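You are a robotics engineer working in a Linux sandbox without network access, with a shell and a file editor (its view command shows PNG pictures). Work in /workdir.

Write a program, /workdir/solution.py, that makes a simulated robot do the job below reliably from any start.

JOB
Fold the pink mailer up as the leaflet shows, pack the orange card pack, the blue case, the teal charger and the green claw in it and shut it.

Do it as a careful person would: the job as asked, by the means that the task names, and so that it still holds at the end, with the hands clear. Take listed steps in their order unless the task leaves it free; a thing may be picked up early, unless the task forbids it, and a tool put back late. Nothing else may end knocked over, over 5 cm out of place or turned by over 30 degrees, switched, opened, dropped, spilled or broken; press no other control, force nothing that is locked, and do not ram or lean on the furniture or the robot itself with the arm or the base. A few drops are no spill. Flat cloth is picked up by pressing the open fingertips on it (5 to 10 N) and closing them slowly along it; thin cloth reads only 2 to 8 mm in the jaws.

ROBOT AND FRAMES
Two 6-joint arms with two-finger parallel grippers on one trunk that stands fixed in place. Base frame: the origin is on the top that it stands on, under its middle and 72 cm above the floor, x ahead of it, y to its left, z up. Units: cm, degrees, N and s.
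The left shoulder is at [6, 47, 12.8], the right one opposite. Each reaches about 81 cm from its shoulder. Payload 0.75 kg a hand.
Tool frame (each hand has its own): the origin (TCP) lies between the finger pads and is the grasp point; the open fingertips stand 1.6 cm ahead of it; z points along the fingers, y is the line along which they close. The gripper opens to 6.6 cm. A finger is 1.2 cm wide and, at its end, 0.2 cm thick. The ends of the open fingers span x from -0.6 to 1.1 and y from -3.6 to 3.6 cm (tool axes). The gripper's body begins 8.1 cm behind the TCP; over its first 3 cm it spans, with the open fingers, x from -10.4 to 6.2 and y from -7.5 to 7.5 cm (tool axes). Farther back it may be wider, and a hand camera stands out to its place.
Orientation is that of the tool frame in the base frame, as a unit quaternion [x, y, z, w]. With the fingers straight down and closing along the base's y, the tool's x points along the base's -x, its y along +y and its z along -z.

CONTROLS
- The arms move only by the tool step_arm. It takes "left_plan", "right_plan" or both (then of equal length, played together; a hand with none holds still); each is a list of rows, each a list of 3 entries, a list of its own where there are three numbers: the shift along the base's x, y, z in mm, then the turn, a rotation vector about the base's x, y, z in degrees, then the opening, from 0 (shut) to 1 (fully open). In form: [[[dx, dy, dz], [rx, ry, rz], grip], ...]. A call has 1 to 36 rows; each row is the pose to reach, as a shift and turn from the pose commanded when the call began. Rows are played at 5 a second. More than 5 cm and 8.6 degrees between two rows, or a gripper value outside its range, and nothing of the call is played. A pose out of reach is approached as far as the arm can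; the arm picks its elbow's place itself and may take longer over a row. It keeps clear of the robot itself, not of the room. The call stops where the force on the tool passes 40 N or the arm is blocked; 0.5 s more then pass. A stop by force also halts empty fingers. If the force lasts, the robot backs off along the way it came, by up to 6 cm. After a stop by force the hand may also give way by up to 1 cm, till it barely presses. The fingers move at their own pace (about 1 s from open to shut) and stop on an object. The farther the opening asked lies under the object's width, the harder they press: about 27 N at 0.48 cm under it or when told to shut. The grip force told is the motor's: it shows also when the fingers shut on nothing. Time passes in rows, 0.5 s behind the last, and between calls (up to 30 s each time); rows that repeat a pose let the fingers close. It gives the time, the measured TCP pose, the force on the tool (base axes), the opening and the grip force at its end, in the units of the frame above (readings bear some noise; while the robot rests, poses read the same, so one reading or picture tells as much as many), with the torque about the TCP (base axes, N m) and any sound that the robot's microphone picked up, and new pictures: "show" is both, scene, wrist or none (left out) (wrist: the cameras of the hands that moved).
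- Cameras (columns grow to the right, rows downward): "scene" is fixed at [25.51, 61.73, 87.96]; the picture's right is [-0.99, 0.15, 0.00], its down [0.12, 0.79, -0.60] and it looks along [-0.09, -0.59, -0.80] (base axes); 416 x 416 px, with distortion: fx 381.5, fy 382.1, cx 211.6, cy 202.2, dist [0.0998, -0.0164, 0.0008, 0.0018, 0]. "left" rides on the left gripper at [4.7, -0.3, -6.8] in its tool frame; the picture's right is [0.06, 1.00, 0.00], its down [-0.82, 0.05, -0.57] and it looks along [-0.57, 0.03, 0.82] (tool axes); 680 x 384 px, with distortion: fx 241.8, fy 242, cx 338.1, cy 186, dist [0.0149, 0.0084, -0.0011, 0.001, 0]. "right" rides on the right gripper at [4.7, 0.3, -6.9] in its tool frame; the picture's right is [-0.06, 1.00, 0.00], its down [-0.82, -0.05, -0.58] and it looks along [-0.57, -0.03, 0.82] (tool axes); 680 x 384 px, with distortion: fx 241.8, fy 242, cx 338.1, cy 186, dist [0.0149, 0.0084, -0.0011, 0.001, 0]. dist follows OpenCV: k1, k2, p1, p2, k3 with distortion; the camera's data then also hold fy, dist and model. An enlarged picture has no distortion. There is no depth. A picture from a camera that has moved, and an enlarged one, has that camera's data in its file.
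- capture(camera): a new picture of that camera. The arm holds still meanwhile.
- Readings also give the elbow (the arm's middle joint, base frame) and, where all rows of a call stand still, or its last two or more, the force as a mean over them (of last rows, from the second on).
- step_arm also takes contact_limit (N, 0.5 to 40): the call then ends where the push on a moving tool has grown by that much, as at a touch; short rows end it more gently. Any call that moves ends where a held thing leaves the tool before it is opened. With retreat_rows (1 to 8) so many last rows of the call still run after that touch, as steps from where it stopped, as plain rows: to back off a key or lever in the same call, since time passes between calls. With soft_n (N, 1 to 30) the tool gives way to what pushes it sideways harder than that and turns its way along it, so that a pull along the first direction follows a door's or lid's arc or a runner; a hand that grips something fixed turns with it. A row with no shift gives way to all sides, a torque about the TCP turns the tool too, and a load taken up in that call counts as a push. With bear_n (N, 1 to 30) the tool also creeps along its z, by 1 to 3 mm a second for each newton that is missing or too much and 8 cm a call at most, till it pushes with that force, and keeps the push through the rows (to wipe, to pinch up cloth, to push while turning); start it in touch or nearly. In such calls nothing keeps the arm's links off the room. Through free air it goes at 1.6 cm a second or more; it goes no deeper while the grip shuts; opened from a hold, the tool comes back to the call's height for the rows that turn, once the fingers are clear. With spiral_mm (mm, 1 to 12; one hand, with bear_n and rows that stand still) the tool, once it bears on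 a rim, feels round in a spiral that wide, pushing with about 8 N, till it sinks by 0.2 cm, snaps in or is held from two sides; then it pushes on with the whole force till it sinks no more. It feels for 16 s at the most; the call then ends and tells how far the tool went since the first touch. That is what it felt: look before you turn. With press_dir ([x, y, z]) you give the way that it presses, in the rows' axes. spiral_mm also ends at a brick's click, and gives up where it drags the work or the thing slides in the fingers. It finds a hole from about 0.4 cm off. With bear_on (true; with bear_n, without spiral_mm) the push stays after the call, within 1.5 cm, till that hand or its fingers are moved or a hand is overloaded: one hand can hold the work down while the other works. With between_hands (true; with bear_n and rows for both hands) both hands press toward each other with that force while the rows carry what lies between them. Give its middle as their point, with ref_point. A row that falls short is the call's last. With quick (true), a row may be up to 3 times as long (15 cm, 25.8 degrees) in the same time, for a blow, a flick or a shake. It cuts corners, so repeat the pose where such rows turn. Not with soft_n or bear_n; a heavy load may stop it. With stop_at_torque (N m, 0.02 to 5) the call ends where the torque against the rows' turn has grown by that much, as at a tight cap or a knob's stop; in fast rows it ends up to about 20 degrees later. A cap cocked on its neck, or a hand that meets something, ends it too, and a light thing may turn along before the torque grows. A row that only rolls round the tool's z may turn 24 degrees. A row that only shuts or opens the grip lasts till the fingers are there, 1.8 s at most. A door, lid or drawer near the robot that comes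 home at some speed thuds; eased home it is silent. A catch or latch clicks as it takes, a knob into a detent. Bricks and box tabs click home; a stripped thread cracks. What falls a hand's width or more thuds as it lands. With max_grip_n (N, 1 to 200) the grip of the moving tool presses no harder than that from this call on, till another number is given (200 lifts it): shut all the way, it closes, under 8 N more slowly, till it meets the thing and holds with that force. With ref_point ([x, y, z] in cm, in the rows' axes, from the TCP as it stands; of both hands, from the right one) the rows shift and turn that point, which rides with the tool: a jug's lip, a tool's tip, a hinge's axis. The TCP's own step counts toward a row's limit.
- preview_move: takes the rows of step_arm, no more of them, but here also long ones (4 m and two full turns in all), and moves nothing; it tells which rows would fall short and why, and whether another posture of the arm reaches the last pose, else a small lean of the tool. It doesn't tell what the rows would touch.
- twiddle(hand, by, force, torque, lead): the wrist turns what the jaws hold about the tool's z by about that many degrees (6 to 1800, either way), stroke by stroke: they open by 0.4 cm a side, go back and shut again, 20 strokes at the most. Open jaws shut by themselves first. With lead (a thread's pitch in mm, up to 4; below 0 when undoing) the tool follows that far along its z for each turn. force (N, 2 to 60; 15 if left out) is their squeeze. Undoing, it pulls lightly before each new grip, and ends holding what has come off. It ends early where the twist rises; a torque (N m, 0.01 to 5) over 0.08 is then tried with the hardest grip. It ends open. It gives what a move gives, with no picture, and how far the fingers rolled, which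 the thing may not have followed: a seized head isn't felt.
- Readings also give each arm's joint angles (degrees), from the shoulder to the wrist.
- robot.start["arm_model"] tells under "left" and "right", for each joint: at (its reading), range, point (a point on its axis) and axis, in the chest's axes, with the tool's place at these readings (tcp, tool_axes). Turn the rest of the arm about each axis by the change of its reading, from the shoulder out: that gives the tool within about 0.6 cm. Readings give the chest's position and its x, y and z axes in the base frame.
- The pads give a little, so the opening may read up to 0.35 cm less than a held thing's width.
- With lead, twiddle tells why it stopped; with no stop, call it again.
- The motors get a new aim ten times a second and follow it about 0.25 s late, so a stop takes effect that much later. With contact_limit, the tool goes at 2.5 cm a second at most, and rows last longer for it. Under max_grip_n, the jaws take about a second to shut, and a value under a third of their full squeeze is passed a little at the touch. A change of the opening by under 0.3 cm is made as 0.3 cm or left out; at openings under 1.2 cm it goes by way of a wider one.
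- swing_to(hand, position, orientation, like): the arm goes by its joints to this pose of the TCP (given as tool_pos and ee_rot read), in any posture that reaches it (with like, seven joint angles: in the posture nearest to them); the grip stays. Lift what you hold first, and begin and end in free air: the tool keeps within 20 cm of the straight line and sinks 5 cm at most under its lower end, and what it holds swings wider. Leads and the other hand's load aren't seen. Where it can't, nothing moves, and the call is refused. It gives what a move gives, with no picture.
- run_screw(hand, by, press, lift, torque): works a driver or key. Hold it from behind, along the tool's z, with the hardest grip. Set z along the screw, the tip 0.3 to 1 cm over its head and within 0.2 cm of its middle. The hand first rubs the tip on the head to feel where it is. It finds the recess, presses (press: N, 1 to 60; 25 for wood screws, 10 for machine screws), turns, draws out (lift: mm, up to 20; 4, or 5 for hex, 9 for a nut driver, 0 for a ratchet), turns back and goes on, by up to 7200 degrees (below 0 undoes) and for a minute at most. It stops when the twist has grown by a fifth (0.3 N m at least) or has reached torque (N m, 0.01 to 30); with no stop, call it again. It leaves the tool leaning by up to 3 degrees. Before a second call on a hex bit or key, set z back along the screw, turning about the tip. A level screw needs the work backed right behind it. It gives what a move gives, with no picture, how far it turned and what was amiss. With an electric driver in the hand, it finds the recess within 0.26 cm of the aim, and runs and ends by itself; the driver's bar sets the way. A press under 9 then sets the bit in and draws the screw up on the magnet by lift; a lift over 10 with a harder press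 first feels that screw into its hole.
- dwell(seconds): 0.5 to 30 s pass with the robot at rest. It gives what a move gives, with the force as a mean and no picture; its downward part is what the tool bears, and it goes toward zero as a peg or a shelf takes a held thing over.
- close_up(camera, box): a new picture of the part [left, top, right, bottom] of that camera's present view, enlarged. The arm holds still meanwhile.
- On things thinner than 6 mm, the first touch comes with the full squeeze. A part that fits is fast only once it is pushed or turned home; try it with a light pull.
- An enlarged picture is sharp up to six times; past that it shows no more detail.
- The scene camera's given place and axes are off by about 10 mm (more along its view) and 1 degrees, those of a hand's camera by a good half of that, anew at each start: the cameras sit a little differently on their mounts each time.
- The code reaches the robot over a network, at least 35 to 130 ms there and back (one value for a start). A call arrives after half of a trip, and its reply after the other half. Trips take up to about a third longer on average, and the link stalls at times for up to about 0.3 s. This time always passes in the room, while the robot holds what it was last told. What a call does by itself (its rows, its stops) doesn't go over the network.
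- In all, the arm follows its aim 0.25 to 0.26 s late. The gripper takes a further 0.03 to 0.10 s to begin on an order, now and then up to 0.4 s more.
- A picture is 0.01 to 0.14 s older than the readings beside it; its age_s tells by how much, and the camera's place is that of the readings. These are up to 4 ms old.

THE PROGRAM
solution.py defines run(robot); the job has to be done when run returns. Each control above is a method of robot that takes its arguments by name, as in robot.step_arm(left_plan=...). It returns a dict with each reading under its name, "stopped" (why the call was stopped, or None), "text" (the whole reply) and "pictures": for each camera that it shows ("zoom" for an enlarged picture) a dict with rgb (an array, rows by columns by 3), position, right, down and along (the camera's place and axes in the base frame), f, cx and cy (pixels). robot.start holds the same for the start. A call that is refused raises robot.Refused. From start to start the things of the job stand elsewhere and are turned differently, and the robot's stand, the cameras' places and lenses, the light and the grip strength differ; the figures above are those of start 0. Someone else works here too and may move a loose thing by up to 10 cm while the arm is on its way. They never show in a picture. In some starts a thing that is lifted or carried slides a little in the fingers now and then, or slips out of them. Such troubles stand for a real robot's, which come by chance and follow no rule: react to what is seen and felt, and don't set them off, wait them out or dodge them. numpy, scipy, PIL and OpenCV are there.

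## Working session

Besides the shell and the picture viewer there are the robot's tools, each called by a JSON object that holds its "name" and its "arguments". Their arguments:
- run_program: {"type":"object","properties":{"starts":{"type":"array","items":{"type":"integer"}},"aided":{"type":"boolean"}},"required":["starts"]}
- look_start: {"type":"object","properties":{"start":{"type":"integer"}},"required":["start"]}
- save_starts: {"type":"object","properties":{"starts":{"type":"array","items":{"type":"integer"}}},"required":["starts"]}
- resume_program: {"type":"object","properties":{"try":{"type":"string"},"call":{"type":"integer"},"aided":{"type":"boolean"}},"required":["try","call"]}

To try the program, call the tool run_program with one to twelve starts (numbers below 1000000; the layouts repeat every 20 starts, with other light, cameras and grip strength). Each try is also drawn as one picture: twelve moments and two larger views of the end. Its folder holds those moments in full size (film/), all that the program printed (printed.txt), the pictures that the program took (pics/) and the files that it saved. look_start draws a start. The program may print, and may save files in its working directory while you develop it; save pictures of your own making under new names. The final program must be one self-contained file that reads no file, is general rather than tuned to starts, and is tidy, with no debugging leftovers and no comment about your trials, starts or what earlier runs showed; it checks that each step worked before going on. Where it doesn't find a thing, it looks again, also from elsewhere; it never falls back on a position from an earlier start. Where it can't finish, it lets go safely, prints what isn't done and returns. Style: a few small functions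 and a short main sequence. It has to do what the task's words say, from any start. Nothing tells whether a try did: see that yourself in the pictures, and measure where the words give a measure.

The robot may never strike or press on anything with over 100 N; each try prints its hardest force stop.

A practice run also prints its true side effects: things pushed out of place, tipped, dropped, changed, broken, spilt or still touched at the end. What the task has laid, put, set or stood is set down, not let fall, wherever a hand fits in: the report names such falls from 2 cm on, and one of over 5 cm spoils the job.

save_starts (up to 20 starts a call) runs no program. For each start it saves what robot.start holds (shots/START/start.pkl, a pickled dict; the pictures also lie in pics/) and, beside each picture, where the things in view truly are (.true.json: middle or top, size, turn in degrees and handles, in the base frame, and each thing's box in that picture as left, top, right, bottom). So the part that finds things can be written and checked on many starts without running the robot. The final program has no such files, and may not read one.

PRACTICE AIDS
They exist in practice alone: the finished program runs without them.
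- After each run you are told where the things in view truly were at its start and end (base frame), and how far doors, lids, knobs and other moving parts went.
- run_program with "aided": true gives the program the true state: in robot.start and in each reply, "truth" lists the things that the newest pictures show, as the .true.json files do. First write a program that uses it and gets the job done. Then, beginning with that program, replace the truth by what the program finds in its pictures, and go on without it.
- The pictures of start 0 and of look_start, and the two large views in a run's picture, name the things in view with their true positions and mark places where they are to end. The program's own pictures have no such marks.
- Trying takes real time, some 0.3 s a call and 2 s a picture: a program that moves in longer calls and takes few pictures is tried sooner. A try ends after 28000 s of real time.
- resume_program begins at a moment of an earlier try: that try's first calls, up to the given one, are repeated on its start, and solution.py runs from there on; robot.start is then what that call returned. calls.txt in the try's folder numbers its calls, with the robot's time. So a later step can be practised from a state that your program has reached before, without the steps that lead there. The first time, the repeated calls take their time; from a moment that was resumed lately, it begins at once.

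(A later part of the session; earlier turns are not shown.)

```bash
cd /workdir; cat src/a_model.py src/b_arms.py
```

```text
"""Fold the pink mailer, pack the four things in it and shut it.

Lengths are in cm and forces in N. Joint angles are in radians, all other angles in degrees.
"""
from collections import namedtuple
from contextlib import suppress
from itertools import groupby, product
from typing import Callable, NamedTuple

import cv2
import numpy as np
from scipy.ndimage import gaussian_filter1d, grey_erosion
from scipy.optimize import least_squares
from scipy.spatial.distance import cdist
from scipy.spatial.transform import Rotation


class Failed(Exception):
    """A step did not work."""


# ---------------------------------------------------------------- geometry

X, Y, Z = np.eye(3)


def unit(v):
    v = np.asarray(v, float)
    return v / (np.linalg.norm(v, axis=-1, keepdims=True) + 1e-12)


def turn(vector):
    """Rotation matrix of a rotation vector in degrees."""
    vector = np.asarray(vector, float)
    return Rotation.from_rotvec(vector.reshape(-1, 3), degrees=True).as_matrix().reshape(vector.shape + (3,))


def turn_of(R):
    return Rotation.from_matrix(R).as_rotvec(degrees=True)


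def bearing_of(v):
    return np.degrees(np.arctan2(v[1], v[0]))


def sin(degrees):
    return np.sin(np.radians(degrees))


def cos(degrees):
    return np.cos(np.radians(degrees))


# ---------------------------------------------------------------- the arms

HANDS = LEFT, RIGHT = 'left', 'right'
OTHER = {LEFT: RIGHT, RIGHT: LEFT}
SHOULDER = {LEFT: np.array([6, 47, 12.8]), RIGHT: np.array([6, -47, 12.8])}
UPPER_ARM, CRANK, FOREARM, WRIST = 30.59, np.radians(11.22), 30.0, 19.98
LINKS = np.array([0 * Z, UPPER_ARM * (np.sin(CRANK) * X + np.cos(CRANK) * Z), FOREARM * Z, 0 * Z, WRIST * Z, 0 * Z])
AXES = np.array([Z, Y, Y, Z, Y, Z])
TIP = np.array([0.3, 0, 1.6])       # midway between the fingertips, in the tool frame
OPEN = 6.6
FLIPS = 1, -1                       # the hand works the same when it is rolled by half a turn
# The joints keep to these angles: inside their range, off a straight or folded elbow and off a straight wrist.
LOWEST, HIGHEST = np.radians([[-150, -95, 37, -170, 10, -170], [150, 66, 155, 170, 121, 170]])

# Balls (x, y, z, radius; from TIP) that cover one shut finger, and the rest of the hand.
FINGER = np.array([[0, .1, -.4, .4], [0, .5, -2, 1.1], [-.2, 1, -4, 1.7], [-.4, 1.5, -6.5, 2.4]])
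PALM = np.array([[-.2, y, -10.2, 2] for y in (-6, -3, 0, 3, 6)]
                + [[4.3, 0, -9.5, 2], [-5, 0, -13, 3], [-8.2, 0, -12.8, 3.2], [0, 0, -14, 3.4], [0, 0, -18, 3.4], [0, 0, -21.6, 3.6]])

# Where a hand is to be: its TIP, the tool's axes (columns), the opening, the force it pushes with,
# how far it moves in one row on the way there, the seconds it stays, and how hard it may squeeze.
CREEP, SLOW, STEADY, BRISK = .2, .5, 1.2, 2
Pose = namedtuple('Pose', 'tip R gap force step pause squeeze', defaults=[0 * Z, STEADY, 0, 200])


def pointing(bearing, tilt, roll=0):
    """Tool axes, tilted from straight down toward the bearing. At roll 0 the fingertips are level, at 90 one is above the other."""
    return turn(bearing * Z) @ turn((180 - tilt) * Y) @ turn(roll * Z)


def chain(hand, q):
    """The points and axes of the six joints (the last point is the TCP), and the tool's axes."""
    R, p, points, axes = np.eye(3), SHOULDER[hand] + 0 * q[..., :3], [], []
    for i in range(6):
        R = R @ turn(np.degrees(q[..., i, None]) * AXES[i])
        points.append(p)
        axes.append(R @ AXES[i])
        p = p + R @ LINKS[i]
    return np.stack(points, -2), np.stack(axes, -2), R


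def tip_of(hand, q):
    points, _, R = chain(hand, q)
    return points[..., 5, :] + R @ TIP, R


def joints_for(hand, tip, R):
    """Joint angles with the elbow up; out of reach the arm is stretched."""
    wrist = tip - R @ (TIP + WRIST * Z) - SHOULDER[hand]
    bend = np.arccos(np.clip(((wrist ** 2).sum(-1) - UPPER_ARM ** 2 - FOREARM ** 2) / (2 * UPPER_ARM * FOREARM), -1, 1))
    lean = (np.arctan2(np.hypot(wrist[..., 0], wrist[..., 1]), wrist[..., 2])
            - np.arctan2(FOREARM * np.sin(bend), UPPER_ARM + FOREARM * np.cos(bend)))
    swing = np.arctan2(wrist[..., 1], wrist[..., 0])
    M = turn(-np.degrees(lean + bend)[..., None] * Y) @ turn(-np.degrees(swing)[..., None] * Z) @ R
    return np.stack([swing, lean - CRANK, bend + CRANK, np.arctan2(M[..., 1, 2], M[..., 0, 2]),
                     np.arccos(np.clip(M[..., 2, 2], -1, 1)), np.arctan2(M[..., 2, 1], -M[..., 2, 0])], -1)


def leeway(q):
    """Degrees left to the nearest joint limit, or till the wrist comes over the shoulder."""
    return np.minimum(np.degrees(np.minimum(q - LOWEST, HIGHEST - q)).min(-1), np.degrees(q[..., 1] + q[..., 2] / 2) - 5)


def hand_balls(tip, R, gap):
    """Balls that cover a hand (or one in each of several poses): eight for the fingers, then the rest."""
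    finger = FINGER + [0, gap / 2, 0, 0]
    local = np.vstack([finger, finger * [1, -1, 1, 1], PALM])
    centres = tip[..., None, :] + local[:, :3] @ R.swapaxes(-1, -2)
    return np.concatenate([centres, local[:, 3:] + 0 * centres[..., :1]], -1)


def arm_balls(hand, q, gap):
    """Like hand_balls for the postures q, followed by balls for the forearm and the upper arm."""
    points, _, R = chain(hand, q)
    share = np.linspace(0, 1, 7)[1:, None]
    centres = np.concatenate([points[..., [a], :] * (1 - share) + points[..., [b], :] * share for a, b in ((4, 2), (2, 1))], -2)
    links = np.concatenate([centres, 3.6 + 0 * centres[..., :1]], -1)
    return np.concatenate([hand_balls(points[..., 5, :] + R @ TIP, R, gap), links], -2)


def in_parts(function, rows):
    """The function's results for many rows, worked out a few at a time."""
    return np.concatenate([function(part) for part in np.array_split(rows, 1 + len(rows) // 500)])


def distance(balls, others):
    """The least distance of each ball from any of the others."""
    return in_parts(lambda part: (cdist(part[:, :3], others[:, :3]) - others[:, 3]).min(1) - part[:, 3], balls.reshape(-1, 4)).reshape(balls.shape[:-1])


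def as_balls(points, radius):
    return np.c_[points, np.full(len(points), radius)]


POLE = np.array([[0, 0, 1, 5.2], [0, 0, 12, 2]])
ROUND_POLE = np.array([[0, 0, z, 6.8 if z < 20 else 5] for z in range(0, 60, 3)])      # the robot keeps its arms out of this
BASES = {hand: np.array([[x, y, 0, 10], [x, y, 10, 6.5], [x - 12, y, 2, 6]]) for hand, (x, y, _) in SHOULDER.items()}


# ---------------------------------------------------------------- the mailer
# Its frame lies under the middle of its floor, with y toward the lid. Parts on the side +x end in '+'.

CARD = 0.3
WALL_Y, LID_Y, TUCK_Y = 6.66, 12.96, 25.94
EAR_X, OUTER_X, TOP_X, INNER_X, END_X, WING_X, WING_END = 10.5, 10.84, 17.13, 17.81, 23.83, 9.7, 15.03
SIDE = {1: '+', -1: '-'}

# The panel it hangs on, a point of that crease, the way from there into the panel, its outline on the flat blank.
Panel = namedtuple('Panel', 'parent crease outward outline')


def blank_panels():
    def both_sides(half):
        return half + [(-x, y) for x, y in half[::-1]]

    def side(outline, s, t=1):
        return [(s * x, t * y) for x, y in outline][::s * t]

    def band(half):
        return [(x, -y) for x, y in half] + half[::-1]

    ear = [(EAR_X, 6.99), (16.33, 6.99), (16.69, 7.38), (16.69, 11.13), (14.17, 12.5), (EAR_X, 12.77)]
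    inner = band([(INNER_X, 6.38), (END_X, 6.06), (END_X, 4.7), (24.08, 4.5), (24.08, 2.5), (END_X, 2.3)])
    wing = [(WING_X, 13.27), (10.68, 13.46), (12.17, 14.33), (13.6, 16.06), (WING_END, 18.62), (WING_END, 23.3), (WING_X, 25.28)]
    panels = {'floor': (None, 0, Z, both_sides([(OUTER_X, -WALL_Y), (OUTER_X, WALL_Y)])),
              'front': ('floor', WALL_Y, -Y, both_sides([(.4, -11.95), (.9, -12.35), (1.1, -LID_Y), (EAR_X, -LID_Y), (EAR_X, -WALL_Y)])),
              'back': ('floor', WALL_Y, Y, both_sides([(EAR_X, WALL_Y), (EAR_X, LID_Y)])),
              'lid': ('back', LID_Y, Y, both_sides([(WING_X, LID_Y), (WING_X, TUCK_Y)])),
              'tuck': ('lid', TUCK_Y, Y, both_sides([(9.19, TUCK_Y), (9.19, 29.7), (8.55, 30.98), (7.3, 31.6)]))}
    for s, n in SIDE.items():
        panels.update({'outer' + n: ('floor', OUTER_X, s * X, side(band([(OUTER_X, 6.78), (TOP_X, 6.78)]), s)),
                       'top' + n: ('outer' + n, TOP_X, s * X, side(band([(TOP_X, 6.38), (INNER_X, 6.38)]), s)),
                       'inner' + n: ('top' + n, INNER_X, s * X, side(inner, s)),
                       'front ear' + n: ('front', EAR_X, s * X, side(ear, s, -1)),
                       'back ear' + n: ('back', EAR_X, s * X, side(ear, s)),
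                       'wing' + n: ('lid', WING_X, s * X, side(wing, s))})
    return {name: Panel(parent, at * way + CARD / 2 * Z, way, np.float32(outline))
            for name, (parent, at, way, outline) in panels.items()}


PANELS = blank_panels()
SLOTS = [np.float32([(s * 10.145 + a * .225, t * 3.51 + b * 1.36) for a, b in ((-1, -1), (-1, 1), (1, 1), (1, -1))])
         for s in SIDE for t in SIDE]
CHART = np.zeros((800, 800), np.uint8)          # the panels' numbers from 1, on a grid of 1 mm
for number, panel in enumerate(PANELS.values(), 1):
    cv2.fillPoly(CHART, [np.int32(np.round(panel.outline * 10 + 400))], number)


def panel_at(flat):
    """Index of the panel at points of the flat blank, or -1."""
    cell = np.clip(np.round(flat[..., :2] * 10 + 400), 0, 799).astype(int)
    return CHART[cell[..., 1], cell[..., 0]].astype(int) - 1


def along(outline, step):
    """Points along an outline, and its outward normals there."""
    points, normals = [], []
    for a, b in zip(outline, np.roll(outline, -1, 0)):
        count = int(np.linalg.norm(b - a) / step)
        points += [[*(a + (b - a) * (i + .5) / count), 0] for i in range(count)]
        normals += [unit([b[1] - a[1], a[0] - b[0], 0])] * count
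    return np.array(points), np.array(normals)


def panel_edges():
    """Points on the panels' edges, their outward normals, their panels and the panels creased to them (-1 at a cut)."""
    found, names = [], list(PANELS)
    for index, outline in list(enumerate(p.outline for p in PANELS.values())) + [(0, slot) for slot in SLOTS]:
        points, normals = along(outline, .4)
        beyond = [b if b >= 0 and (names[index] == PANELS[names[b]].parent or names[b] == PANELS[names[index]].parent) else -1
                  for b in panel_at(points + .14 * normals)]
        found.append(np.c_[points + CARD / 2 * Z, normals, np.full(len(points), index), beyond])
    found = np.vstack(found)
    return found[:, :3], found[:, 3:6], *found[:, 6:].T.astype(int)


EDGE, EDGE_NORMAL, EDGE_PANEL, EDGE_BEYOND = panel_edges()
RIM = np.flatnonzero(EDGE_BEYOND < 0)[::3]
FACE = np.array([[x, y, CARD / 2] for x in np.arange(-23.25, 24, 1.5) for y in np.arange(-12, 32, 1.5)])
FACE = FACE[panel_at(FACE) >= 0]
FACE_PANEL = panel_at(FACE)


def flat_box(x, y, yaw):
    """The mailer's state: its place on the table and the angle of each crease."""
    return dict(dict.fromkeys(list(PANELS)[1:], 0.), x=x, y=y, yaw=yaw)


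def frames(box):
    """For each panel, the turn and shift from the flat blank to the base frame."""
    found = {'floor': (turn(box['yaw'] * Z), np.array([box['x'], box['y'], 0.]))}
    folds = turn([np.cross(p.outward, Z) * box[name] for name, p in PANELS.items() if p.parent])
    for (name, panel), fold in zip(list(PANELS.items())[1:], folds):
        R, shift = found[panel.parent]
        found[name] = R @ fold, R @ (panel.crease - fold @ panel.crease) + shift
    return tuple(map(np.array, zip(*found.values())))


def frame_of(box, name):
    return tuple(part[list(PANELS).index(name)] for part in frames(box))


def placed(frame, points, panels):
    return np.einsum('nij,nj->ni', frame[0][panels], points) + frame[1][panels]


def box_balls(box):
    frame = frames(box)
    return as_balls(np.vstack([placed(frame, FACE, FACE_PANEL), placed(frame, EDGE[RIM], EDGE_PANEL[RIM])]), CARD / 2)


# ---------------------------------------------------------------- moving

# Per joint: the sag under gravity (rad per N m), the lag that friction leaves, and the stiffness (N m per rad).
SAG = np.radians([0, .16, .11, .55, .35, 0])
LAG, LAG_PER_LOAD = np.radians([[.18, .55, .48, .25, .28, .22], [0, .07, 0, 0, 0, 0]])
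STIFFNESS = np.array([160, 265, 227, 60, 60, 30.])
PARKED = {LEFT: np.radians([0, -22, 108, 0, 88, 0]), RIGHT: np.radians([0, -22, 108, 0, 88, 0])}

Posture = namedtuple('Posture', 'q gap force', defaults=[0 * Z])


class Arms:
    """Moves the hands to true poses, making up for the joints' offsets, sag and friction."""

    def __init__(self, robot):
        self.robot = robot
        self.offset = {hand: np.zeros(6) for hand in HANDS}     # true angles minus read ones
        self.heading = {hand: np.zeros(6) for hand in HANDS}    # the way that each joint last moved
        self.reading, self.aim, self.sent = robot.start, {}, {}
        self.clicks, self.last_moved = 0, LEFT
        self.anchor()

    def anchor(self):
        """Rows count from the commanded pose, which is not told at the start or after a stop: command a known one."""
        for hand in HANDS:
            position, R = self.read_pose(hand)
            with suppress(self.robot.Refused):
                self.reading = self.robot.swing_to(hand=hand, position=(position + Z).tolist(), orientation=list(self.reading[hand + '_ee_rot']),
                                                   like=list(self.reading[hand + '_joint angles']))
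            self.sent[hand] = position + Z, R
            self.aim[hand] = Posture(self.read(hand) + self.offset[hand], self.reading[hand + '_finger_gap'])

    def back_off(self):
        """Let go of whatever the hands hold and draw them back, the working hand first."""
        for hand in self.last_moved, OTHER[self.last_moved]:
            tip, R, gap, *_ = self.pose(hand)
            if gap > .08 and self.reading[hand + '_grasp_force'] > 3:
                gap = min(gap + 2, OPEN)
            away = tip + 7 * unit(.5 * Z - R[:, 2]) * (tip[2] < 15 or gap < OPEN - .2)
            for pose in Pose(tip, R, gap), Pose(away, R, gap, step=SLOW):
                with suppress(Failed):
                    self.follow(hand, [pose] * 2)
        self.anchor()

    def read_pose(self, hand):
        return np.array(self.reading[hand + '_tool_pos']), Rotation.from_quat(self.reading[hand + '_ee_rot']).as_matrix()

    def read(self, hand):
        position, R = self.read_pose(hand)
        return joints_for(hand, position + R @ TIP, R)

    def pose(self, hand):
        """Where the hand truly is."""
        return Pose(*tip_of(hand, self.read(hand) + self.offset[hand]), self.reading[hand + '_finger_gap'])

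    def aimed(self, hand):
        return Pose(*tip_of(hand, self.aim[hand].q), *self.aim[hand][1:])

    def balls(self, hand):
        return arm_balls(hand, *self.aim[hand][:2])

    def set_offset(self, hand, offset):
        self.aim[hand] = self.aim[hand]._replace(q=self.aim[hand].q + offset - self.offset[hand])
        self.offset[hand] = offset

    def command(self, hand, posture):
        """The pose to ask for so that the arm comes to this posture next."""
        points, axes, R = chain(hand, posture.q)
        weights = (8.8, points[2], 2), (5.9, points[4], 4), (8.8, (points[4] + points[5]) / 2, 6)
        gravity = sum(-weight / 100 * np.cross(axes, at - points)[:, 2] * (np.arange(6) < joints) for weight, at, joints in weights)
        push = np.cross(axes, points[5] + R @ TIP - points) @ posture.force / 100 / STIFFNESS
        self.heading[hand] = np.clip(self.heading[hand] + (posture.q - self.aim[hand].q + push / 2) / np.radians(.12), -1, 1)
        self.aim[hand] = posture
        points, _, R = chain(hand, posture.q - self.offset[hand] - SAG * gravity + push
                             + self.heading[hand] * (LAG + LAG_PER_LOAD * abs(gravity)))
        return points[5], R

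    def send(self, rows, **options):
        """Send rows that give a position, axes and opening for each hand. Tells what went wrong, if anything."""
        try:
            self.reading = self.robot.step_arm(**options, **{hand + '_plan': [
                [(10 * (p - self.sent[hand][0])).tolist(), turn_of(R @ self.sent[hand][1].T).tolist(), float(np.clip(gap / OPEN, 0, 1))]
                for p, R, gap in (row[hand] for row in rows)] for hand in rows[0]})
        except self.robot.Refused as refusal:
            return f'refused: {refusal}'
        self.sent.update({hand: row[:2] for hand, row in rows[-1].items()})
        self.clicks += str(self.reading.get('heard')).count('click')
        return self.reading['stopped'] or 'out of reach' in self.reading['text'] and 'a pose is out of reach'

    def play(self, tracks, **options):
        """Go through equally long lists of postures, five a second."""
        rows, last, self.last_moved = [], {hand: self.sent[hand] for hand in tracks}, list(tracks)[0]
        for postures in zip(*tracks.values()):
            now = {hand: self.command(hand, posture) for hand, posture in zip(tracks, postures)}
            steps = {hand: (now[hand][0] - last[hand][0], turn_of(now[hand][1] @ last[hand][1].T)) for hand in tracks}
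            count = 1 + int(max(max(np.linalg.norm(s) / 4.9, np.linalg.norm(t) / 8.5) for s, t in steps.values()))
            rows += [{hand: (last[hand][0] + s * share, turn(t * share) @ last[hand][1], self.aim[hand].gap)
                      for hand, (s, t) in steps.items()} for share in np.arange(1, count + 1) / count]
            last = now
        for first in range(0, len(rows), 36):
            if trouble := self.send(rows[first:first + 36], **options):
                for hand in HANDS:
                    self.aim[hand] = Posture(self.read(hand) + self.offset[hand], self.aim[hand].gap)
                    self.heading[hand] = np.zeros(6)
                    self.sent[hand] = self.command(hand, self.aim[hand])
                raise Failed(trouble)

    def move(self, paths, **options):
        """Go straight from pose to pose. The hands reach their nth poses together."""
        tracks, last = {hand: [] for hand in paths}, {hand: self.aimed(hand) for hand in paths}
        for poses in zip(*paths.values()):
            now = dict(zip(paths, poses))
            turns = {hand: turn_of(now[hand].R @ last[hand].R.T) for hand in paths}
            count = 1 + int(max(max(np.linalg.norm(now[hand].tip - last[hand].tip) / now[hand].step, np.linalg.norm(turns[hand]) / 7,
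                                    abs(now[hand].gap - last[hand].gap) / 1.3) for hand in paths))
            for hand in paths:
                a, b = last[hand], now[hand]
                for share in np.arange(1, count + 1) / count:
                    q = joints_for(hand, a.tip + (b.tip - a.tip) * share, turn(turns[hand] * share) @ a.R)
                    tracks[hand].append(Posture(q, a.gap + (b.gap - a.gap) * share, a.force + (b.force - a.force) * share))
            last = now
        self.play(tracks, **options)

    def insist(self, hand, pose):
        """Stay for the pose's pause and push as hard as it takes to get there, up to the pose's force."""
        points, axes, _ = chain(hand, self.aim[hand].q)
        way, push = unit(pose.force), np.linalg.norm(self.aim[hand].force)
        give = ((np.cross(axes, pose.tip - points) @ way) ** 2 / STIFFNESS).sum() / 100 + 1e-6
        for _ in range(pose.pause):
            self.move({hand: [pose._replace(force=push * way)] * 2})
            push = np.clip(push + .8 * (pose.tip - self.pose(hand).tip) @ way / give, 0, np.linalg.norm(pose.force))

    def follow(self, hand, path):
        for (pause, squeeze), poses in groupby(path, lambda pose: (pose.pause, pose.squeeze)):
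            if pause:
                self.insist(hand, next(poses))
            else:
                self.move({hand: list(poses)}, max_grip_n=squeeze)


def joint_line(hand, a, b):
    """Rows that go straight from the posture a to b."""
    length = np.linalg.norm(np.diff(tip_of(hand, np.linspace(a, b, 7))[0], axis=0), axis=1).sum()
    return np.linspace(a, b, 2 + int(max(length / 4, np.degrees(np.linalg.norm(b - a)) / 8)))[1:]


def route(hand, start, goal, room):
    """Rows from start to goal that keep room(postures) up: two trees of postures grow at random until they meet."""
    def is_free(a, b):
        track = np.linspace(a, b, 3 + int(np.linalg.norm(b - a) / .06))
        return (room(track) >= np.minimum(margin, (at_ends + 4 * cdist(track, [start, goal])).min(1))).all()

    def shortened(way):
        skip = next(n for n in range(len(way) - 1, 0, -1) if n == 1 or is_free(way[0], way[n]))
        return [*joint_line(hand, way[0], way[skip]), *(shortened(way[skip:]) if skip < len(way) - 1 else [])]

    at_ends, random, trees = room(np.array([start, goal])) - .3, np.random.default_rng(0), ([[start]], [[goal]])
    for count, margin in enumerate(np.linspace(2.5, .8, 2000)):
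        mine, other = trees[count % 2], trees[1 - count % 2]
        branch = mine[random.integers(len(mine))]
        step = np.radians(random.normal([0, -12, 0, 0, 0, 0], [20, 20, 20, 30, 30, 30])) * random.uniform(.1, 1) * (count > 0)
        branch = branch + [np.clip(branch[-1] + step, LOWEST, HIGHEST)]
        if is_free(*branch[-2:]):
            mine.append(branch)
            nearest = min(other, key=lambda twig: np.linalg.norm(twig[-1] - branch[-1]))
            for twig in other[0], other[-1], nearest:
                if is_free(branch[-1], twig[-1]):
                    return shortened((branch + twig[::-1])[::1 - count % 2 * 2])
    raise Failed(f'no free way for the {hand} arm')
```

```bash
cd /workdir; cat src/c_see.py src/d_cell.py
```

```text
# ---------------------------------------------------------------- seeing

class View:
    """A picture and its camera. A hand's camera also has the arm's read angles and its place in the tool frame."""

    def __init__(self, picture, camera, arms):
        self.rgb, self.camera = np.float32(picture['rgb']), camera
        self.focal = np.array([picture['f'], picture.get('fy', picture['f'])])
        self.centre = np.array([picture['cx'], picture['cy']])
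        self.dist = np.array(picture.get('dist', np.zeros(5)), float)
        axes = Rotation.from_matrix(np.transpose([picture['right'], picture['down'], picture['along']])).as_matrix()
        self.told = self.place = np.array(picture['position'], float), axes
        if camera in HANDS:
            position, R = arms.read_pose(camera)
            self.q, self.gap = arms.read(camera), arms.reading[camera + '_finger_gap']
            self.told = (self.place[0] - position) @ R, R.T @ axes
        smooth = cv2.GaussianBlur(self.rgb, (0, 0), 1)
        red, green, blue = cv2.split(smooth)
        self.hsv = cv2.split(cv2.cvtColor(smooth, cv2.COLOR_RGB2HSV))
        self.pink = red - green + np.minimum(blue - green, 0)
        self.slope = np.dstack(np.gradient(self.pink)[::-1])
        self.is_pink = cv2.blur(self.pink, (3, 3)) > .16 * cv2.blur(red, (3, 3)) + 2
        self.is_bare = np.float32((self.pink < .06 * red) & (green > .6 * np.percentile(green, 80)))        # light, so no arm hides it
        self.contrast = np.median(self.pink[self.is_pink]) if self.is_pink.any() else 40

    def true_place(self, mount, offset=None):
        """The camera's place, given the error of its mount (shift and turn) and its arm's joint offsets."""
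        position, axes = self.told[0] + mount[:3], turn(mount[3:]) @ self.told[1]
        if self.camera not in HANDS:
            return position, axes
        points, _, R = chain(self.camera, self.q + offset)
        return points[5] + R @ position, R @ axes

    def pixels(self, points, place=None):
        position, axes = place or self.place
        local = (points - position) @ axes
        x, y = np.moveaxis(local[..., :2] / np.maximum(local[..., 2:], 1e-3), -1, 0)
        k1, k2, p1, p2, k3 = self.dist
        r = np.minimum(x * x + y * y, 4)
        scale = 1 + r * (k1 + r * (k2 + r * k3)) + 2 * np.clip(p1 * y + p2 * x, -.1, .1)
        return np.stack([x * scale + p2 * r, y * scale + p1 * r], -1) * self.focal + self.centre

    def scale(self, point):
        """Pixels per cm at a point."""
        return self.focal[0] / max((point - self.place[0]) @ self.place[1][:, 2], .4 * np.linalg.norm(point - self.place[0]))

    def shows(self, pixels):
        return ((pixels > 2) & (pixels < np.array(self.pink.shape[::-1]) - 3)).all(-1)


def sample(image, pixels):
    return cv2.remap(np.float32(image), np.float32(np.clip(pixels, -9, 9999)), None, cv2.INTER_LINEAR)


def table_grid(low, high, step, height=0.):
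    x, y = np.meshgrid(np.arange(low[0], high[0], step), np.arange(low[1], high[1], step))
    return np.dstack([x, y, 0 * x + height])


def best_match(score, grid, shape, size, yaws):
    """Place (x, y, yaw) and worth of the best match on a map of the table; shape weighs points in its own frame."""
    step = grid[0, 1, 0] - grid[0, 0, 0]
    half = int(size / step)
    patch = table_grid([-half] * 2, [half + 1] * 2, 1) * step
    padded, found = np.float32(np.pad(score, half)), []
    for yaw in yaws:
        weights = np.float32(shape(patch @ turn(yaw * Z)))
        _, worth, _, (column, row) = cv2.minMaxLoc(cv2.matchTemplate(padded, weights, cv2.TM_CCORR))
        found.append((worth / weights[weights > 0].sum(), *grid[row, column, :2], yaw))
    return max(found)[1:], max(found)[0]


def spot_blank(views):
    """The rough place of the flat blank, or None."""
    grid = table_grid((-25, -70), (70, 70), 1.)
    pink = np.max([sample(view.is_pink, view.pixels(grid)) for view in views], 0)
    place, worth = best_match(pink, grid, lambda points: np.where(panel_at(points) >= 0, 1, -.5), 34, range(0, 360, 3))
    return flat_box(*place) if worth > .35 else None


def hidden(frame, points, eye):
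    """Which points have a panel between them and the eye."""
    R, shift = frame
    start = np.einsum('pji,pnj->pni', R, points - shift[:, None])
    way = unit(np.einsum('pji,pj->pi', R, eye - shift)[:, None] - start)
    reach = (CARD / 2 - start[..., 2]) / (way[..., 2] + 1e-9)
    hit = panel_at(start + way * reach[..., None]) == np.arange(len(R))[:, None]
    return (hit & (reach > .1) & (reach < np.linalg.norm(points - eye, axis=1))).any(0)


def edges_in(view, frame, place, which=slice(None)):
    """The edges that the view should show: points of the blank, their panels, pixels and outward normals.
    A crease shows where the panel beyond it is turned out of sight."""
    edge, outward, panels, beyond = EDGE[which], EDGE_NORMAL[which], EDGE_PANEL[which], EDGE_BEYOND[which]
    facing = (unit(place[0] - placed(frame, edge, panels)) * frame[0][panels, :, 2]).sum(1)
    flat = edge + CARD / 2 * (np.sign(facing)[:, None] * Z + (beyond >= 0)[:, None] * .6 * outward)
    points = placed(frame, flat, panels)
    pixels = view.pixels(points, place)
    ahead = view.pixels(placed(frame, flat + .05 * np.cross(Z, outward), panels), place) - pixels
    normals = unit(ahead[:, ::-1] * [-1, 1]) * np.sign(facing)[:, None]
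    turned = ((view.pixels(placed(frame, edge + 3 * outward, beyond), place) - pixels) * normals).sum(1) < 0
    seen = view.shows(pixels) & (abs(facing) > .1) & ((beyond < 0) | turned)
    seen[seen] = ~hidden(frame, points[seen], place[0])
    return flat[seen], panels[seen], pixels[seen], normals[seen]


def edge_strength(view, pixels, normals, shifts):
    """How steeply the pink falls off along each normal, at these shifts; about 1 at a clean edge."""
    slope = sample(view.slope, pixels[:, None] + normals[:, None] * shifts[:, None]) / (.27 * view.contrast)
    return -(slope * normals[:, None]).sum(-1) - abs((slope * (normals[:, ::-1] * [-1, 1])[:, None]).sum(-1))


def match_edges(view, frame, place, reach):
    """Like edges_in, but only edges that the picture shows within reach (pixels), at the pixels where it does."""
    flat, panels, pixels, normals = edges_in(view, frame, place)
    if len(flat):
        shifts = np.arange(-reach, reach + .1, .5)
        strength = edge_strength(view, pixels, normals, shifts)
        rows, best = np.arange(len(flat)), (strength * (1 - .3 * (shifts / reach) ** 2))[:, 1:-1].argmax(1) + 1
        before, peak, after = (strength[rows, best + i] for i in (-1, 0, 1))
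        shift = shifts[best] + .5 * np.clip((after - before) / np.maximum(2 * (2 * peak - before - after), 1e-6), -1, 1)
        return tuple(a[peak > .3] for a in (flat, panels, pixels + normals * shift[:, None], normals))
    return flat, panels, pixels, normals


def misfit(view, frame, place, matches):
    flat, panels, pixels, normals = matches
    return ((view.pixels(placed(frame, flat, panels), place) - pixels) * normals).sum(1)


def solve(errors, x, prior, scale):
    """Least squares that shrugs off errors far beyond scale and keeps x near 0 by prior; also the Hessian."""
    base = errors(x)
    J = np.transpose([(errors(x + 1e-3 * step) - base) / 1e-3 for step in np.eye(len(x))])
    new = x
    for _ in range(6):
        weighted = J.T / (1 + ((base + J @ (new - x)) / scale) ** 2)
        hessian = weighted @ J + np.diag((scale / prior) ** 2)
        new = np.linalg.solve(hessian, weighted @ (J @ x - base))
    return new, hessian


def locate_camera(view, box):
    """The camera's place as the blank shows it (in the blank's frame) and the weights of that fix, or None."""
    def place(x):
        return view.place[0] + x[:3], turn(x[3:]) @ view.place[1]

    frame, x = frames(box), np.zeros(6)
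    for reach in 44, 36, 28, 20, 14, 10, 7, 5, 4, 3, 3:
        matches = match_edges(view, frame, place(x), reach)
        x, hessian = solve(lambda x: misfit(view, frame, place(x), matches), x, np.repeat([.8, 3], 3), reach / 6)
    good = (abs(misfit(view, frame, place(x), matches)) < .7).sum()
    if good < max(60, .3 * len(edges_in(view, frame, place(x))[0])):
        return None
    (position, axes), R, shift = place(x), frame[0][0], frame[1][0]
    spread = np.linalg.inv(hessian) + np.diag(np.repeat([.03, .06], 3) ** 2)
    return (position - shift) @ R, R.T @ axes, np.linalg.cholesky(np.linalg.inv(spread)).T


def calibration_from(fixes, box):
    """The blank's place, the joints' offsets and the mounts' errors that explain the cameras' places best."""
    def unpack(x):
        return (flat_box(*(x[:3] + [box['x'], box['y'], box['yaw']])), dict(zip(HANDS, np.radians([x[3:9], x[9:15]]))),
                dict(zip((*HANDS, 'scene'), x[15:].reshape(3, 6))))

    def errors(x):
        blank, offsets, mounts = unpack(x)
        R, found = turn(blank['yaw'] * Z), []
        for view, (position, axes, weights) in fixes:
            place = view.true_place(mounts[view.camera], offsets.get(view.camera))
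            found.append(weights @ np.r_[R @ position + [blank['x'], blank['y'], 0] - place[0], turn_of(R @ axes @ place[1].T)])
        return np.concatenate(found)

    prior = np.r_[9, 9, 9, [2, 1, 1, 4, 3, 4] * 2, [.6, .6, .6, .6, .6, .4] * 2, 1.5, 1.5, 1.5, 1, 1, 1]
    x = np.zeros(len(prior))
    for scale in 30, 10, 4, 2, 2:
        x, _ = solve(errors, x, prior * scale, scale)
    return unpack(x)


def carried_by(*names):
    """For each panel, whether it turns with one of these creases."""
    def carried(name):
        return name in names or name is not None and carried(PANELS[name].parent)

    return np.array([carried(name) for name in PANELS])


def support(views, box, panels):
    """How well the views bear out these panels of the mailer: edges that show count for it, card that is missing against it."""
    frame, total = frames(box), 0
    faces = placed(frame, FACE, FACE_PANEL)[panels[FACE_PANEL]]
    for view in views:
        total -= 2 * sample(view.is_bare, view.pixels(faces)[None]).sum()
        _, _, pixels, normals = edges_in(view, frame, view.place, panels[EDGE_PANEL])
        if len(pixels):
            strength = edge_strength(view, pixels, normals, np.linspace(-.25, .25, 7) * view.scale(faces[0]))
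            total += (np.clip(2 * strength.max(1), 0, 1) - .3).sum()
    return total


def refine(views, box, names, reaches):
    """Fit the mailer's place and these creases to edges within shrinking reaches. Each camera may be turned a little."""
    def unpack(x):
        state = {**box, **{key: box[key] + change for key, change in zip(keys, x)}}
        return state, [(view.place[0], view.place[1] @ turn([*tilt, 0])) for view, tilt in zip(views, x[len(keys):].reshape(-1, 2))]

    def errors(x):
        state, places = unpack(x)
        frame = frames(state)
        return np.concatenate([misfit(view, frame, place, found) / scale for view, place, found, scale in zip(views, places, matches, scales)])

    keys, scales = ['x', 'y', 'yaw', *names], [view.scale([box['x'], box['y'], 3]) for view in views]
    prior = np.r_[3, 3, 9, [.7] * len(names), [.02] * 2 * len(views)]
    x = np.zeros(len(prior))
    for reach in reaches:
        state, places = unpack(x)
        matches = [match_edges(view, frames(state), place, max(2.5, reach * scale)) for view, place, scale in zip(views, places, scales)]
        x, _ = solve(errors, x, prior, reach / 5)
    return unpack(x)[0]


def rough_place(views, box):
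    """The nearby place at which the mailer covers the most pink."""
    places = np.array(list(product(np.arange(-10.5, 11, 1.5), np.arange(-10.5, 11, 1.5), range(-36, 37, 6)))) + [box['x'], box['y'], box['yaw']]
    own = placed(frames(dict(box, x=0, y=0, yaw=0)), FACE, FACE_PANEL)[::3]
    points = own @ turn(places[:, 2:] * Z).swapaxes(1, 2) + places[:, None] * [1, 1, 0]
    cover = sum(sample(1. * view.is_pink - view.is_bare, view.pixels(points)).sum(1) for view in views)
    return {**box, **dict(zip(('x', 'y', 'yaw'), places[cover.argmax()]))}


def scan(views, box, name):
    """Try a crease (or all three of a side) at all angles; it keeps the expected one unless another is clearly better."""
    panels, whole = carried_by(name), carried_by('floor')
    radius = ((EDGE - PANELS[name].crease) @ PANELS[name].outward)[panels[EDGE_PANEL]].max()
    states = [{**box, name: angle} for angle in np.arange(-100 if 'front ear' in name else -20, 125, 25 / radius)]
    if name.startswith('outer'):
        states = [{**box, name: angle, 'top' + name[-1]: bend, 'inner' + name[-1]: bend} for angle in range(0, 91, 5) for bend in range(0, 91, 3)]
    states = sorted(states, key=lambda state: support(views, state, panels))[-12:]
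    best = max(states, key=lambda state: support(views, state, whole))
    return best if support(views, best, whole) > support(views, box, whole) + 8 else box


def see_mailer(views, box, moved, loose):
    """The mailer's state, given the expected one, the creases that have been worked and those that can move at all."""
    states = [refine(views, start, [], (2.5, 1.8, 1.2, .8, .5)) for start in (box, rough_place(views, box))]
    box = max(states, key=lambda state: support(views, state, carried_by('floor')))
    for name in moved:
        box = scan(views, box, name)
    return refine(views, box, loose, (1.2, .8, .6, .4, .4))


# ---------------------------------------------------------------- the workplace

LENS_TO_TIP, SIGHT = np.array([-4.4, 0, 8.4]), unit([-.33, 0, 1])     # in the tool frame; the sight passes the fingers


class Cell:
    """The robot with what it knows of the things on the table."""

    def __init__(self, robot):
        self.robot, self.arms = robot, Arms(robot)
        self.mounts = {camera: np.zeros(6) for camera in (*HANDS, 'scene')}
        self.scene = View(robot.start['pictures']['scene'], 'scene', self.arms)
        self.box = None
        self.unsure, self.locked, self.packed = [], [], []      # creases being worked, creases that are fast, things in the mailer
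        self.setbacks = []                                      # where the mailer lay when attempts at the present step failed
        self.furniture = ROUND_POLE
        self.board = self.table = None

    def set_board(self, x, y, yaw):
        """The board lies square to the table, which reaches past everything on it. The leaflet leans behind the pole."""
        self.board = np.array([x, y, (yaw + 90) % 180 - 90])
        middle, R = np.array([x, y, 0]), turn(self.board[2] * Z)
        plate = as_balls(table_grid((-15, -7), (15.1, 7.1), 1).reshape(-1, 3) @ R.T + middle - .3 * Z, 1)
        load = as_balls(table_grid((-12, -3), (12.1, 3.1), 2).reshape(-1, 3) @ R.T + middle + 1.7 * Z, 2.5)
        leaflet = as_balls([R @ [-11 - z / 3, y, z] for y in range(-27, 19, 3) for z in range(0, 43, 3)], 3)
        leaflet = leaflet[distance(leaflet * [1, 1, 0, 1], plate) > 1]
        self.furniture = np.vstack([ROUND_POLE, leaflet, plate, load])
        standing = np.vstack([plate[:, :3], *SHOULDER.values()]) @ R[:, :2]
        self.table = R[:, :2], standing.min(0) - 12, standing.max(0) + 5

    def inland(self, points):
        """How far the points lie from the table's edges."""
        axes, low, high = self.table
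        return np.minimum(points @ axes - low, high - points @ axes).min(-1)

    def corrected(self, view):
        view.place = view.true_place(self.mounts[view.camera], self.arms.offset.get(view.camera))
        return view

    def picture(self, camera):
        return self.corrected(View(self.robot.capture(camera=camera)['pictures'][camera], camera, self.arms))

    def close_up(self, points):
        """An enlarged picture of these points from the scene camera."""
        size = len(self.scene.pink)
        pixels = np.clip(self.corrected(self.scene).pixels(points), 0, size)
        side = int(np.clip(np.ptp(pixels, axis=0).max() + 16, size / 6, size))
        left, top = np.clip((pixels.min(0) + pixels.max(0) - side) / 2, 0, size - side).astype(int).tolist()
        reply = self.robot.close_up(camera='scene', box=[left, top, left + side, top + side])
        return self.corrected(View(reply['pictures']['zoom'], 'scene', self.arms))

    def obstacles(self, hand):
        return np.vstack([self.furniture, self.arms.balls(OTHER[hand])] + ([box_balls(self.box)] if self.box else []))

    def swing(self, hand, q, gap=OPEN, load=False):
        def room(track):
            balls = arm_balls(hand, track, max(gap, self.arms.aim[hand].gap))
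            if load:
                tip, R = tip_of(hand, track)
                balls = np.hstack([balls] + [as_balls(tip + x * R[..., 0], 2)[:, None] for x in (-4, 0, 4)])
            return np.minimum(distance(balls, obstacles), balls[..., 2] - balls[..., 3]).min(-1)

        obstacles = self.obstacles(hand)
        self.arms.play({hand: [Posture(row, gap) for row in route(hand, self.arms.aim[hand].q, q, room)]})

    def travel(self, hand, pose, load=False):
        self.swing(hand, joints_for(hand, pose.tip, pose.R), pose.gap, load)

    def park(self, *hands):
        for hand in hands:
            if abs(self.arms.aim[hand].q - PARKED[hand]).max() > .15:
                self.swing(hand, PARKED[hand])


def watch(cell, hand, target, reach=32, attempt=0):
    """Turn the hand's camera on the target from the arm's own side, and from elsewhere with each attempt."""
    toward = bearing_of(target - SHOULDER[hand])
    sides = np.roll([0, 35, -35], -attempt)
    R = np.array([pointing(toward + side, tilt) for side in sides for tilt in (18, 8, -4)])
    q = joints_for(hand, target + R @ (LENS_TO_TIP - reach * SIGHT), R)
    ease, q = leeway(q), np.clip(q, LOWEST, HIGHEST)
    room = distance(arm_balls(hand, q, OPEN), cell.obstacles(hand)).min(1)
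    best = (np.minimum(room, 4) + np.clip(ease, -10, 4) / 10).argmax()
    if room[best] < 2.5:
        cell.park(hand)
    elif abs(q[best] - cell.arms.aim[hand].q).max() > .08:
        cell.swing(hand, q[best])


def viewpoints(cell, hand, target, count):
    """Postures, as unlike each other as may be, from which the hand's camera looks at the target."""
    random = np.random.default_rng(1)
    R = turn(random.normal(0, 28, (1500, 3)) * [1, 1, 0]) @ turn(random.uniform(-180, 180, (1500, 1)) * Z) @ turn(180 * Y)
    eye = target + random.normal(0, 5, (1500, 3)) * [1, 1, 0] - R @ SIGHT * random.uniform(22, 32, (1500, 1))
    tip = eye + R @ LENS_TO_TIP
    q = joints_for(hand, tip, R)
    q = q[(leeway(q) > 12) & (abs(q[:, 3]) < 1.5) & (abs(q[:, 5]) < 2.3) & (tip[:, 2] > 11) & (R[:, 2, 2] < -.6)]
    balls = arm_balls(hand, q, OPEN)
    q = q[(distance(balls, cell.obstacles(hand)).min(1) > 6) & (balls[:, :19, 0].min(1) > 8) & (balls[..., 2].min(1) > 10)]
    if len(q) < count:
        raise Failed(f'the {hand} hand cannot get a view of the mailer')
    chosen = [abs(q[:, 3:] - [0, 1, 0]).sum(1).argmin()]
    while len(chosen) < count:
        chosen.append(cdist(q * [2, 2, 2, 1, 1.5, .8], q[chosen] * [2, 2, 2, 1, 1.5, .8]).min(1).argmax())
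    return sorted(q[chosen], key=lambda angles: angles[5])


def calibrate(cell):
    """Use the flat blank as a target to find the joints' offsets and the cameras' true places."""
    blank = box_balls(cell.box)[:, :3]
    middle = np.array([cell.box['x'], cell.box['y'], 0])
    views = [cell.close_up(blank)]
    for hand in HANDS:
        for q in viewpoints(cell, hand, middle, 9):
            cell.swing(hand, q)
            cell.arms.reading = cell.robot.dwell(seconds=.5)
            views.append(cell.picture(hand))
        cell.park(hand)
    for _ in range(2):
        fixes = [(view, fix) for view in views if (fix := locate_camera(cell.corrected(view), cell.box))]
        cell.box, offsets, cell.mounts = calibration_from(fixes, cell.box)
        for hand in HANDS:
            cell.arms.set_offset(hand, offsets[hand])
    return views


def survey(cell):
    """Find the blank and the board, then calibrate."""
    cell.park(RIGHT, LEFT)
    views = [cell.picture('scene')]
    for hand, x, y in (LEFT, 35, 15), (RIGHT, 25, -20), (LEFT, 25, 28), (RIGHT, 28, 0):
        if not (spot_blank(views) and spot_board(views)):
            watch(cell, hand, np.array([x, y, 0]))
            views.append(cell.picture(hand))
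            cell.park(hand)
    cell.box, board = spot_blank(views), spot_board(views)
    if not (cell.box and board):
        raise Failed('the mailer or the board is nowhere to be seen')
    cell.set_board(*board)
    views += calibrate(cell)
    cell.set_board(*spot_board([cell.corrected(view) for view in views]) or board)


def outline_points(box, margin):
    points = box_balls(box)[:, :3]
    return np.vstack([points + margin * way for way in (X, Y, -X, -Y)])


def look(cell):
    """Bring the mailer's state up to date from all three cameras."""
    middle = np.array([cell.box['x'], cell.box['y'], 3])
    worked = placed(frames(cell.box), FACE, FACE_PANEL)[carried_by(*cell.unsure or ['floor'])[FACE_PANEL]].mean(0)
    for attempt in range(3):
        for hand in sorted(HANDS, key=lambda hand: cell.arms.aimed(hand).tip[2]):
            with suppress(Failed):
                watch(cell, hand, (middle + worked) / 2, attempt=attempt)
        views = [cell.close_up(outline_points(cell.box, 4 + 5 * attempt)), *map(cell.picture, HANDS)]
        cell.box = see_mailer(views, cell.box, cell.unsure, [name for name in list(PANELS)[1:] if name not in cell.locked])
        if support(views, cell.box, carried_by('floor')) > 120:
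            cell.unsure = []
            return
    raise Failed('the mailer cannot be made out')


def glance(cell):
    """Check with the scene camera that the mailer has stayed in its place."""
    views, whole = [cell.close_up(outline_points(cell.box, 4))], carried_by('floor')
    seen = see_mailer(views, cell.box, [], [])
    shift = abs(box_balls(seen) - box_balls(cell.box)).max()
    if shift > .6 and support(views, seen, whole) > max(support(views, cell.box, whole), 0) + 30:
        cell.box = seen
        if shift > 3:
            raise Failed('the mailer has moved')
```

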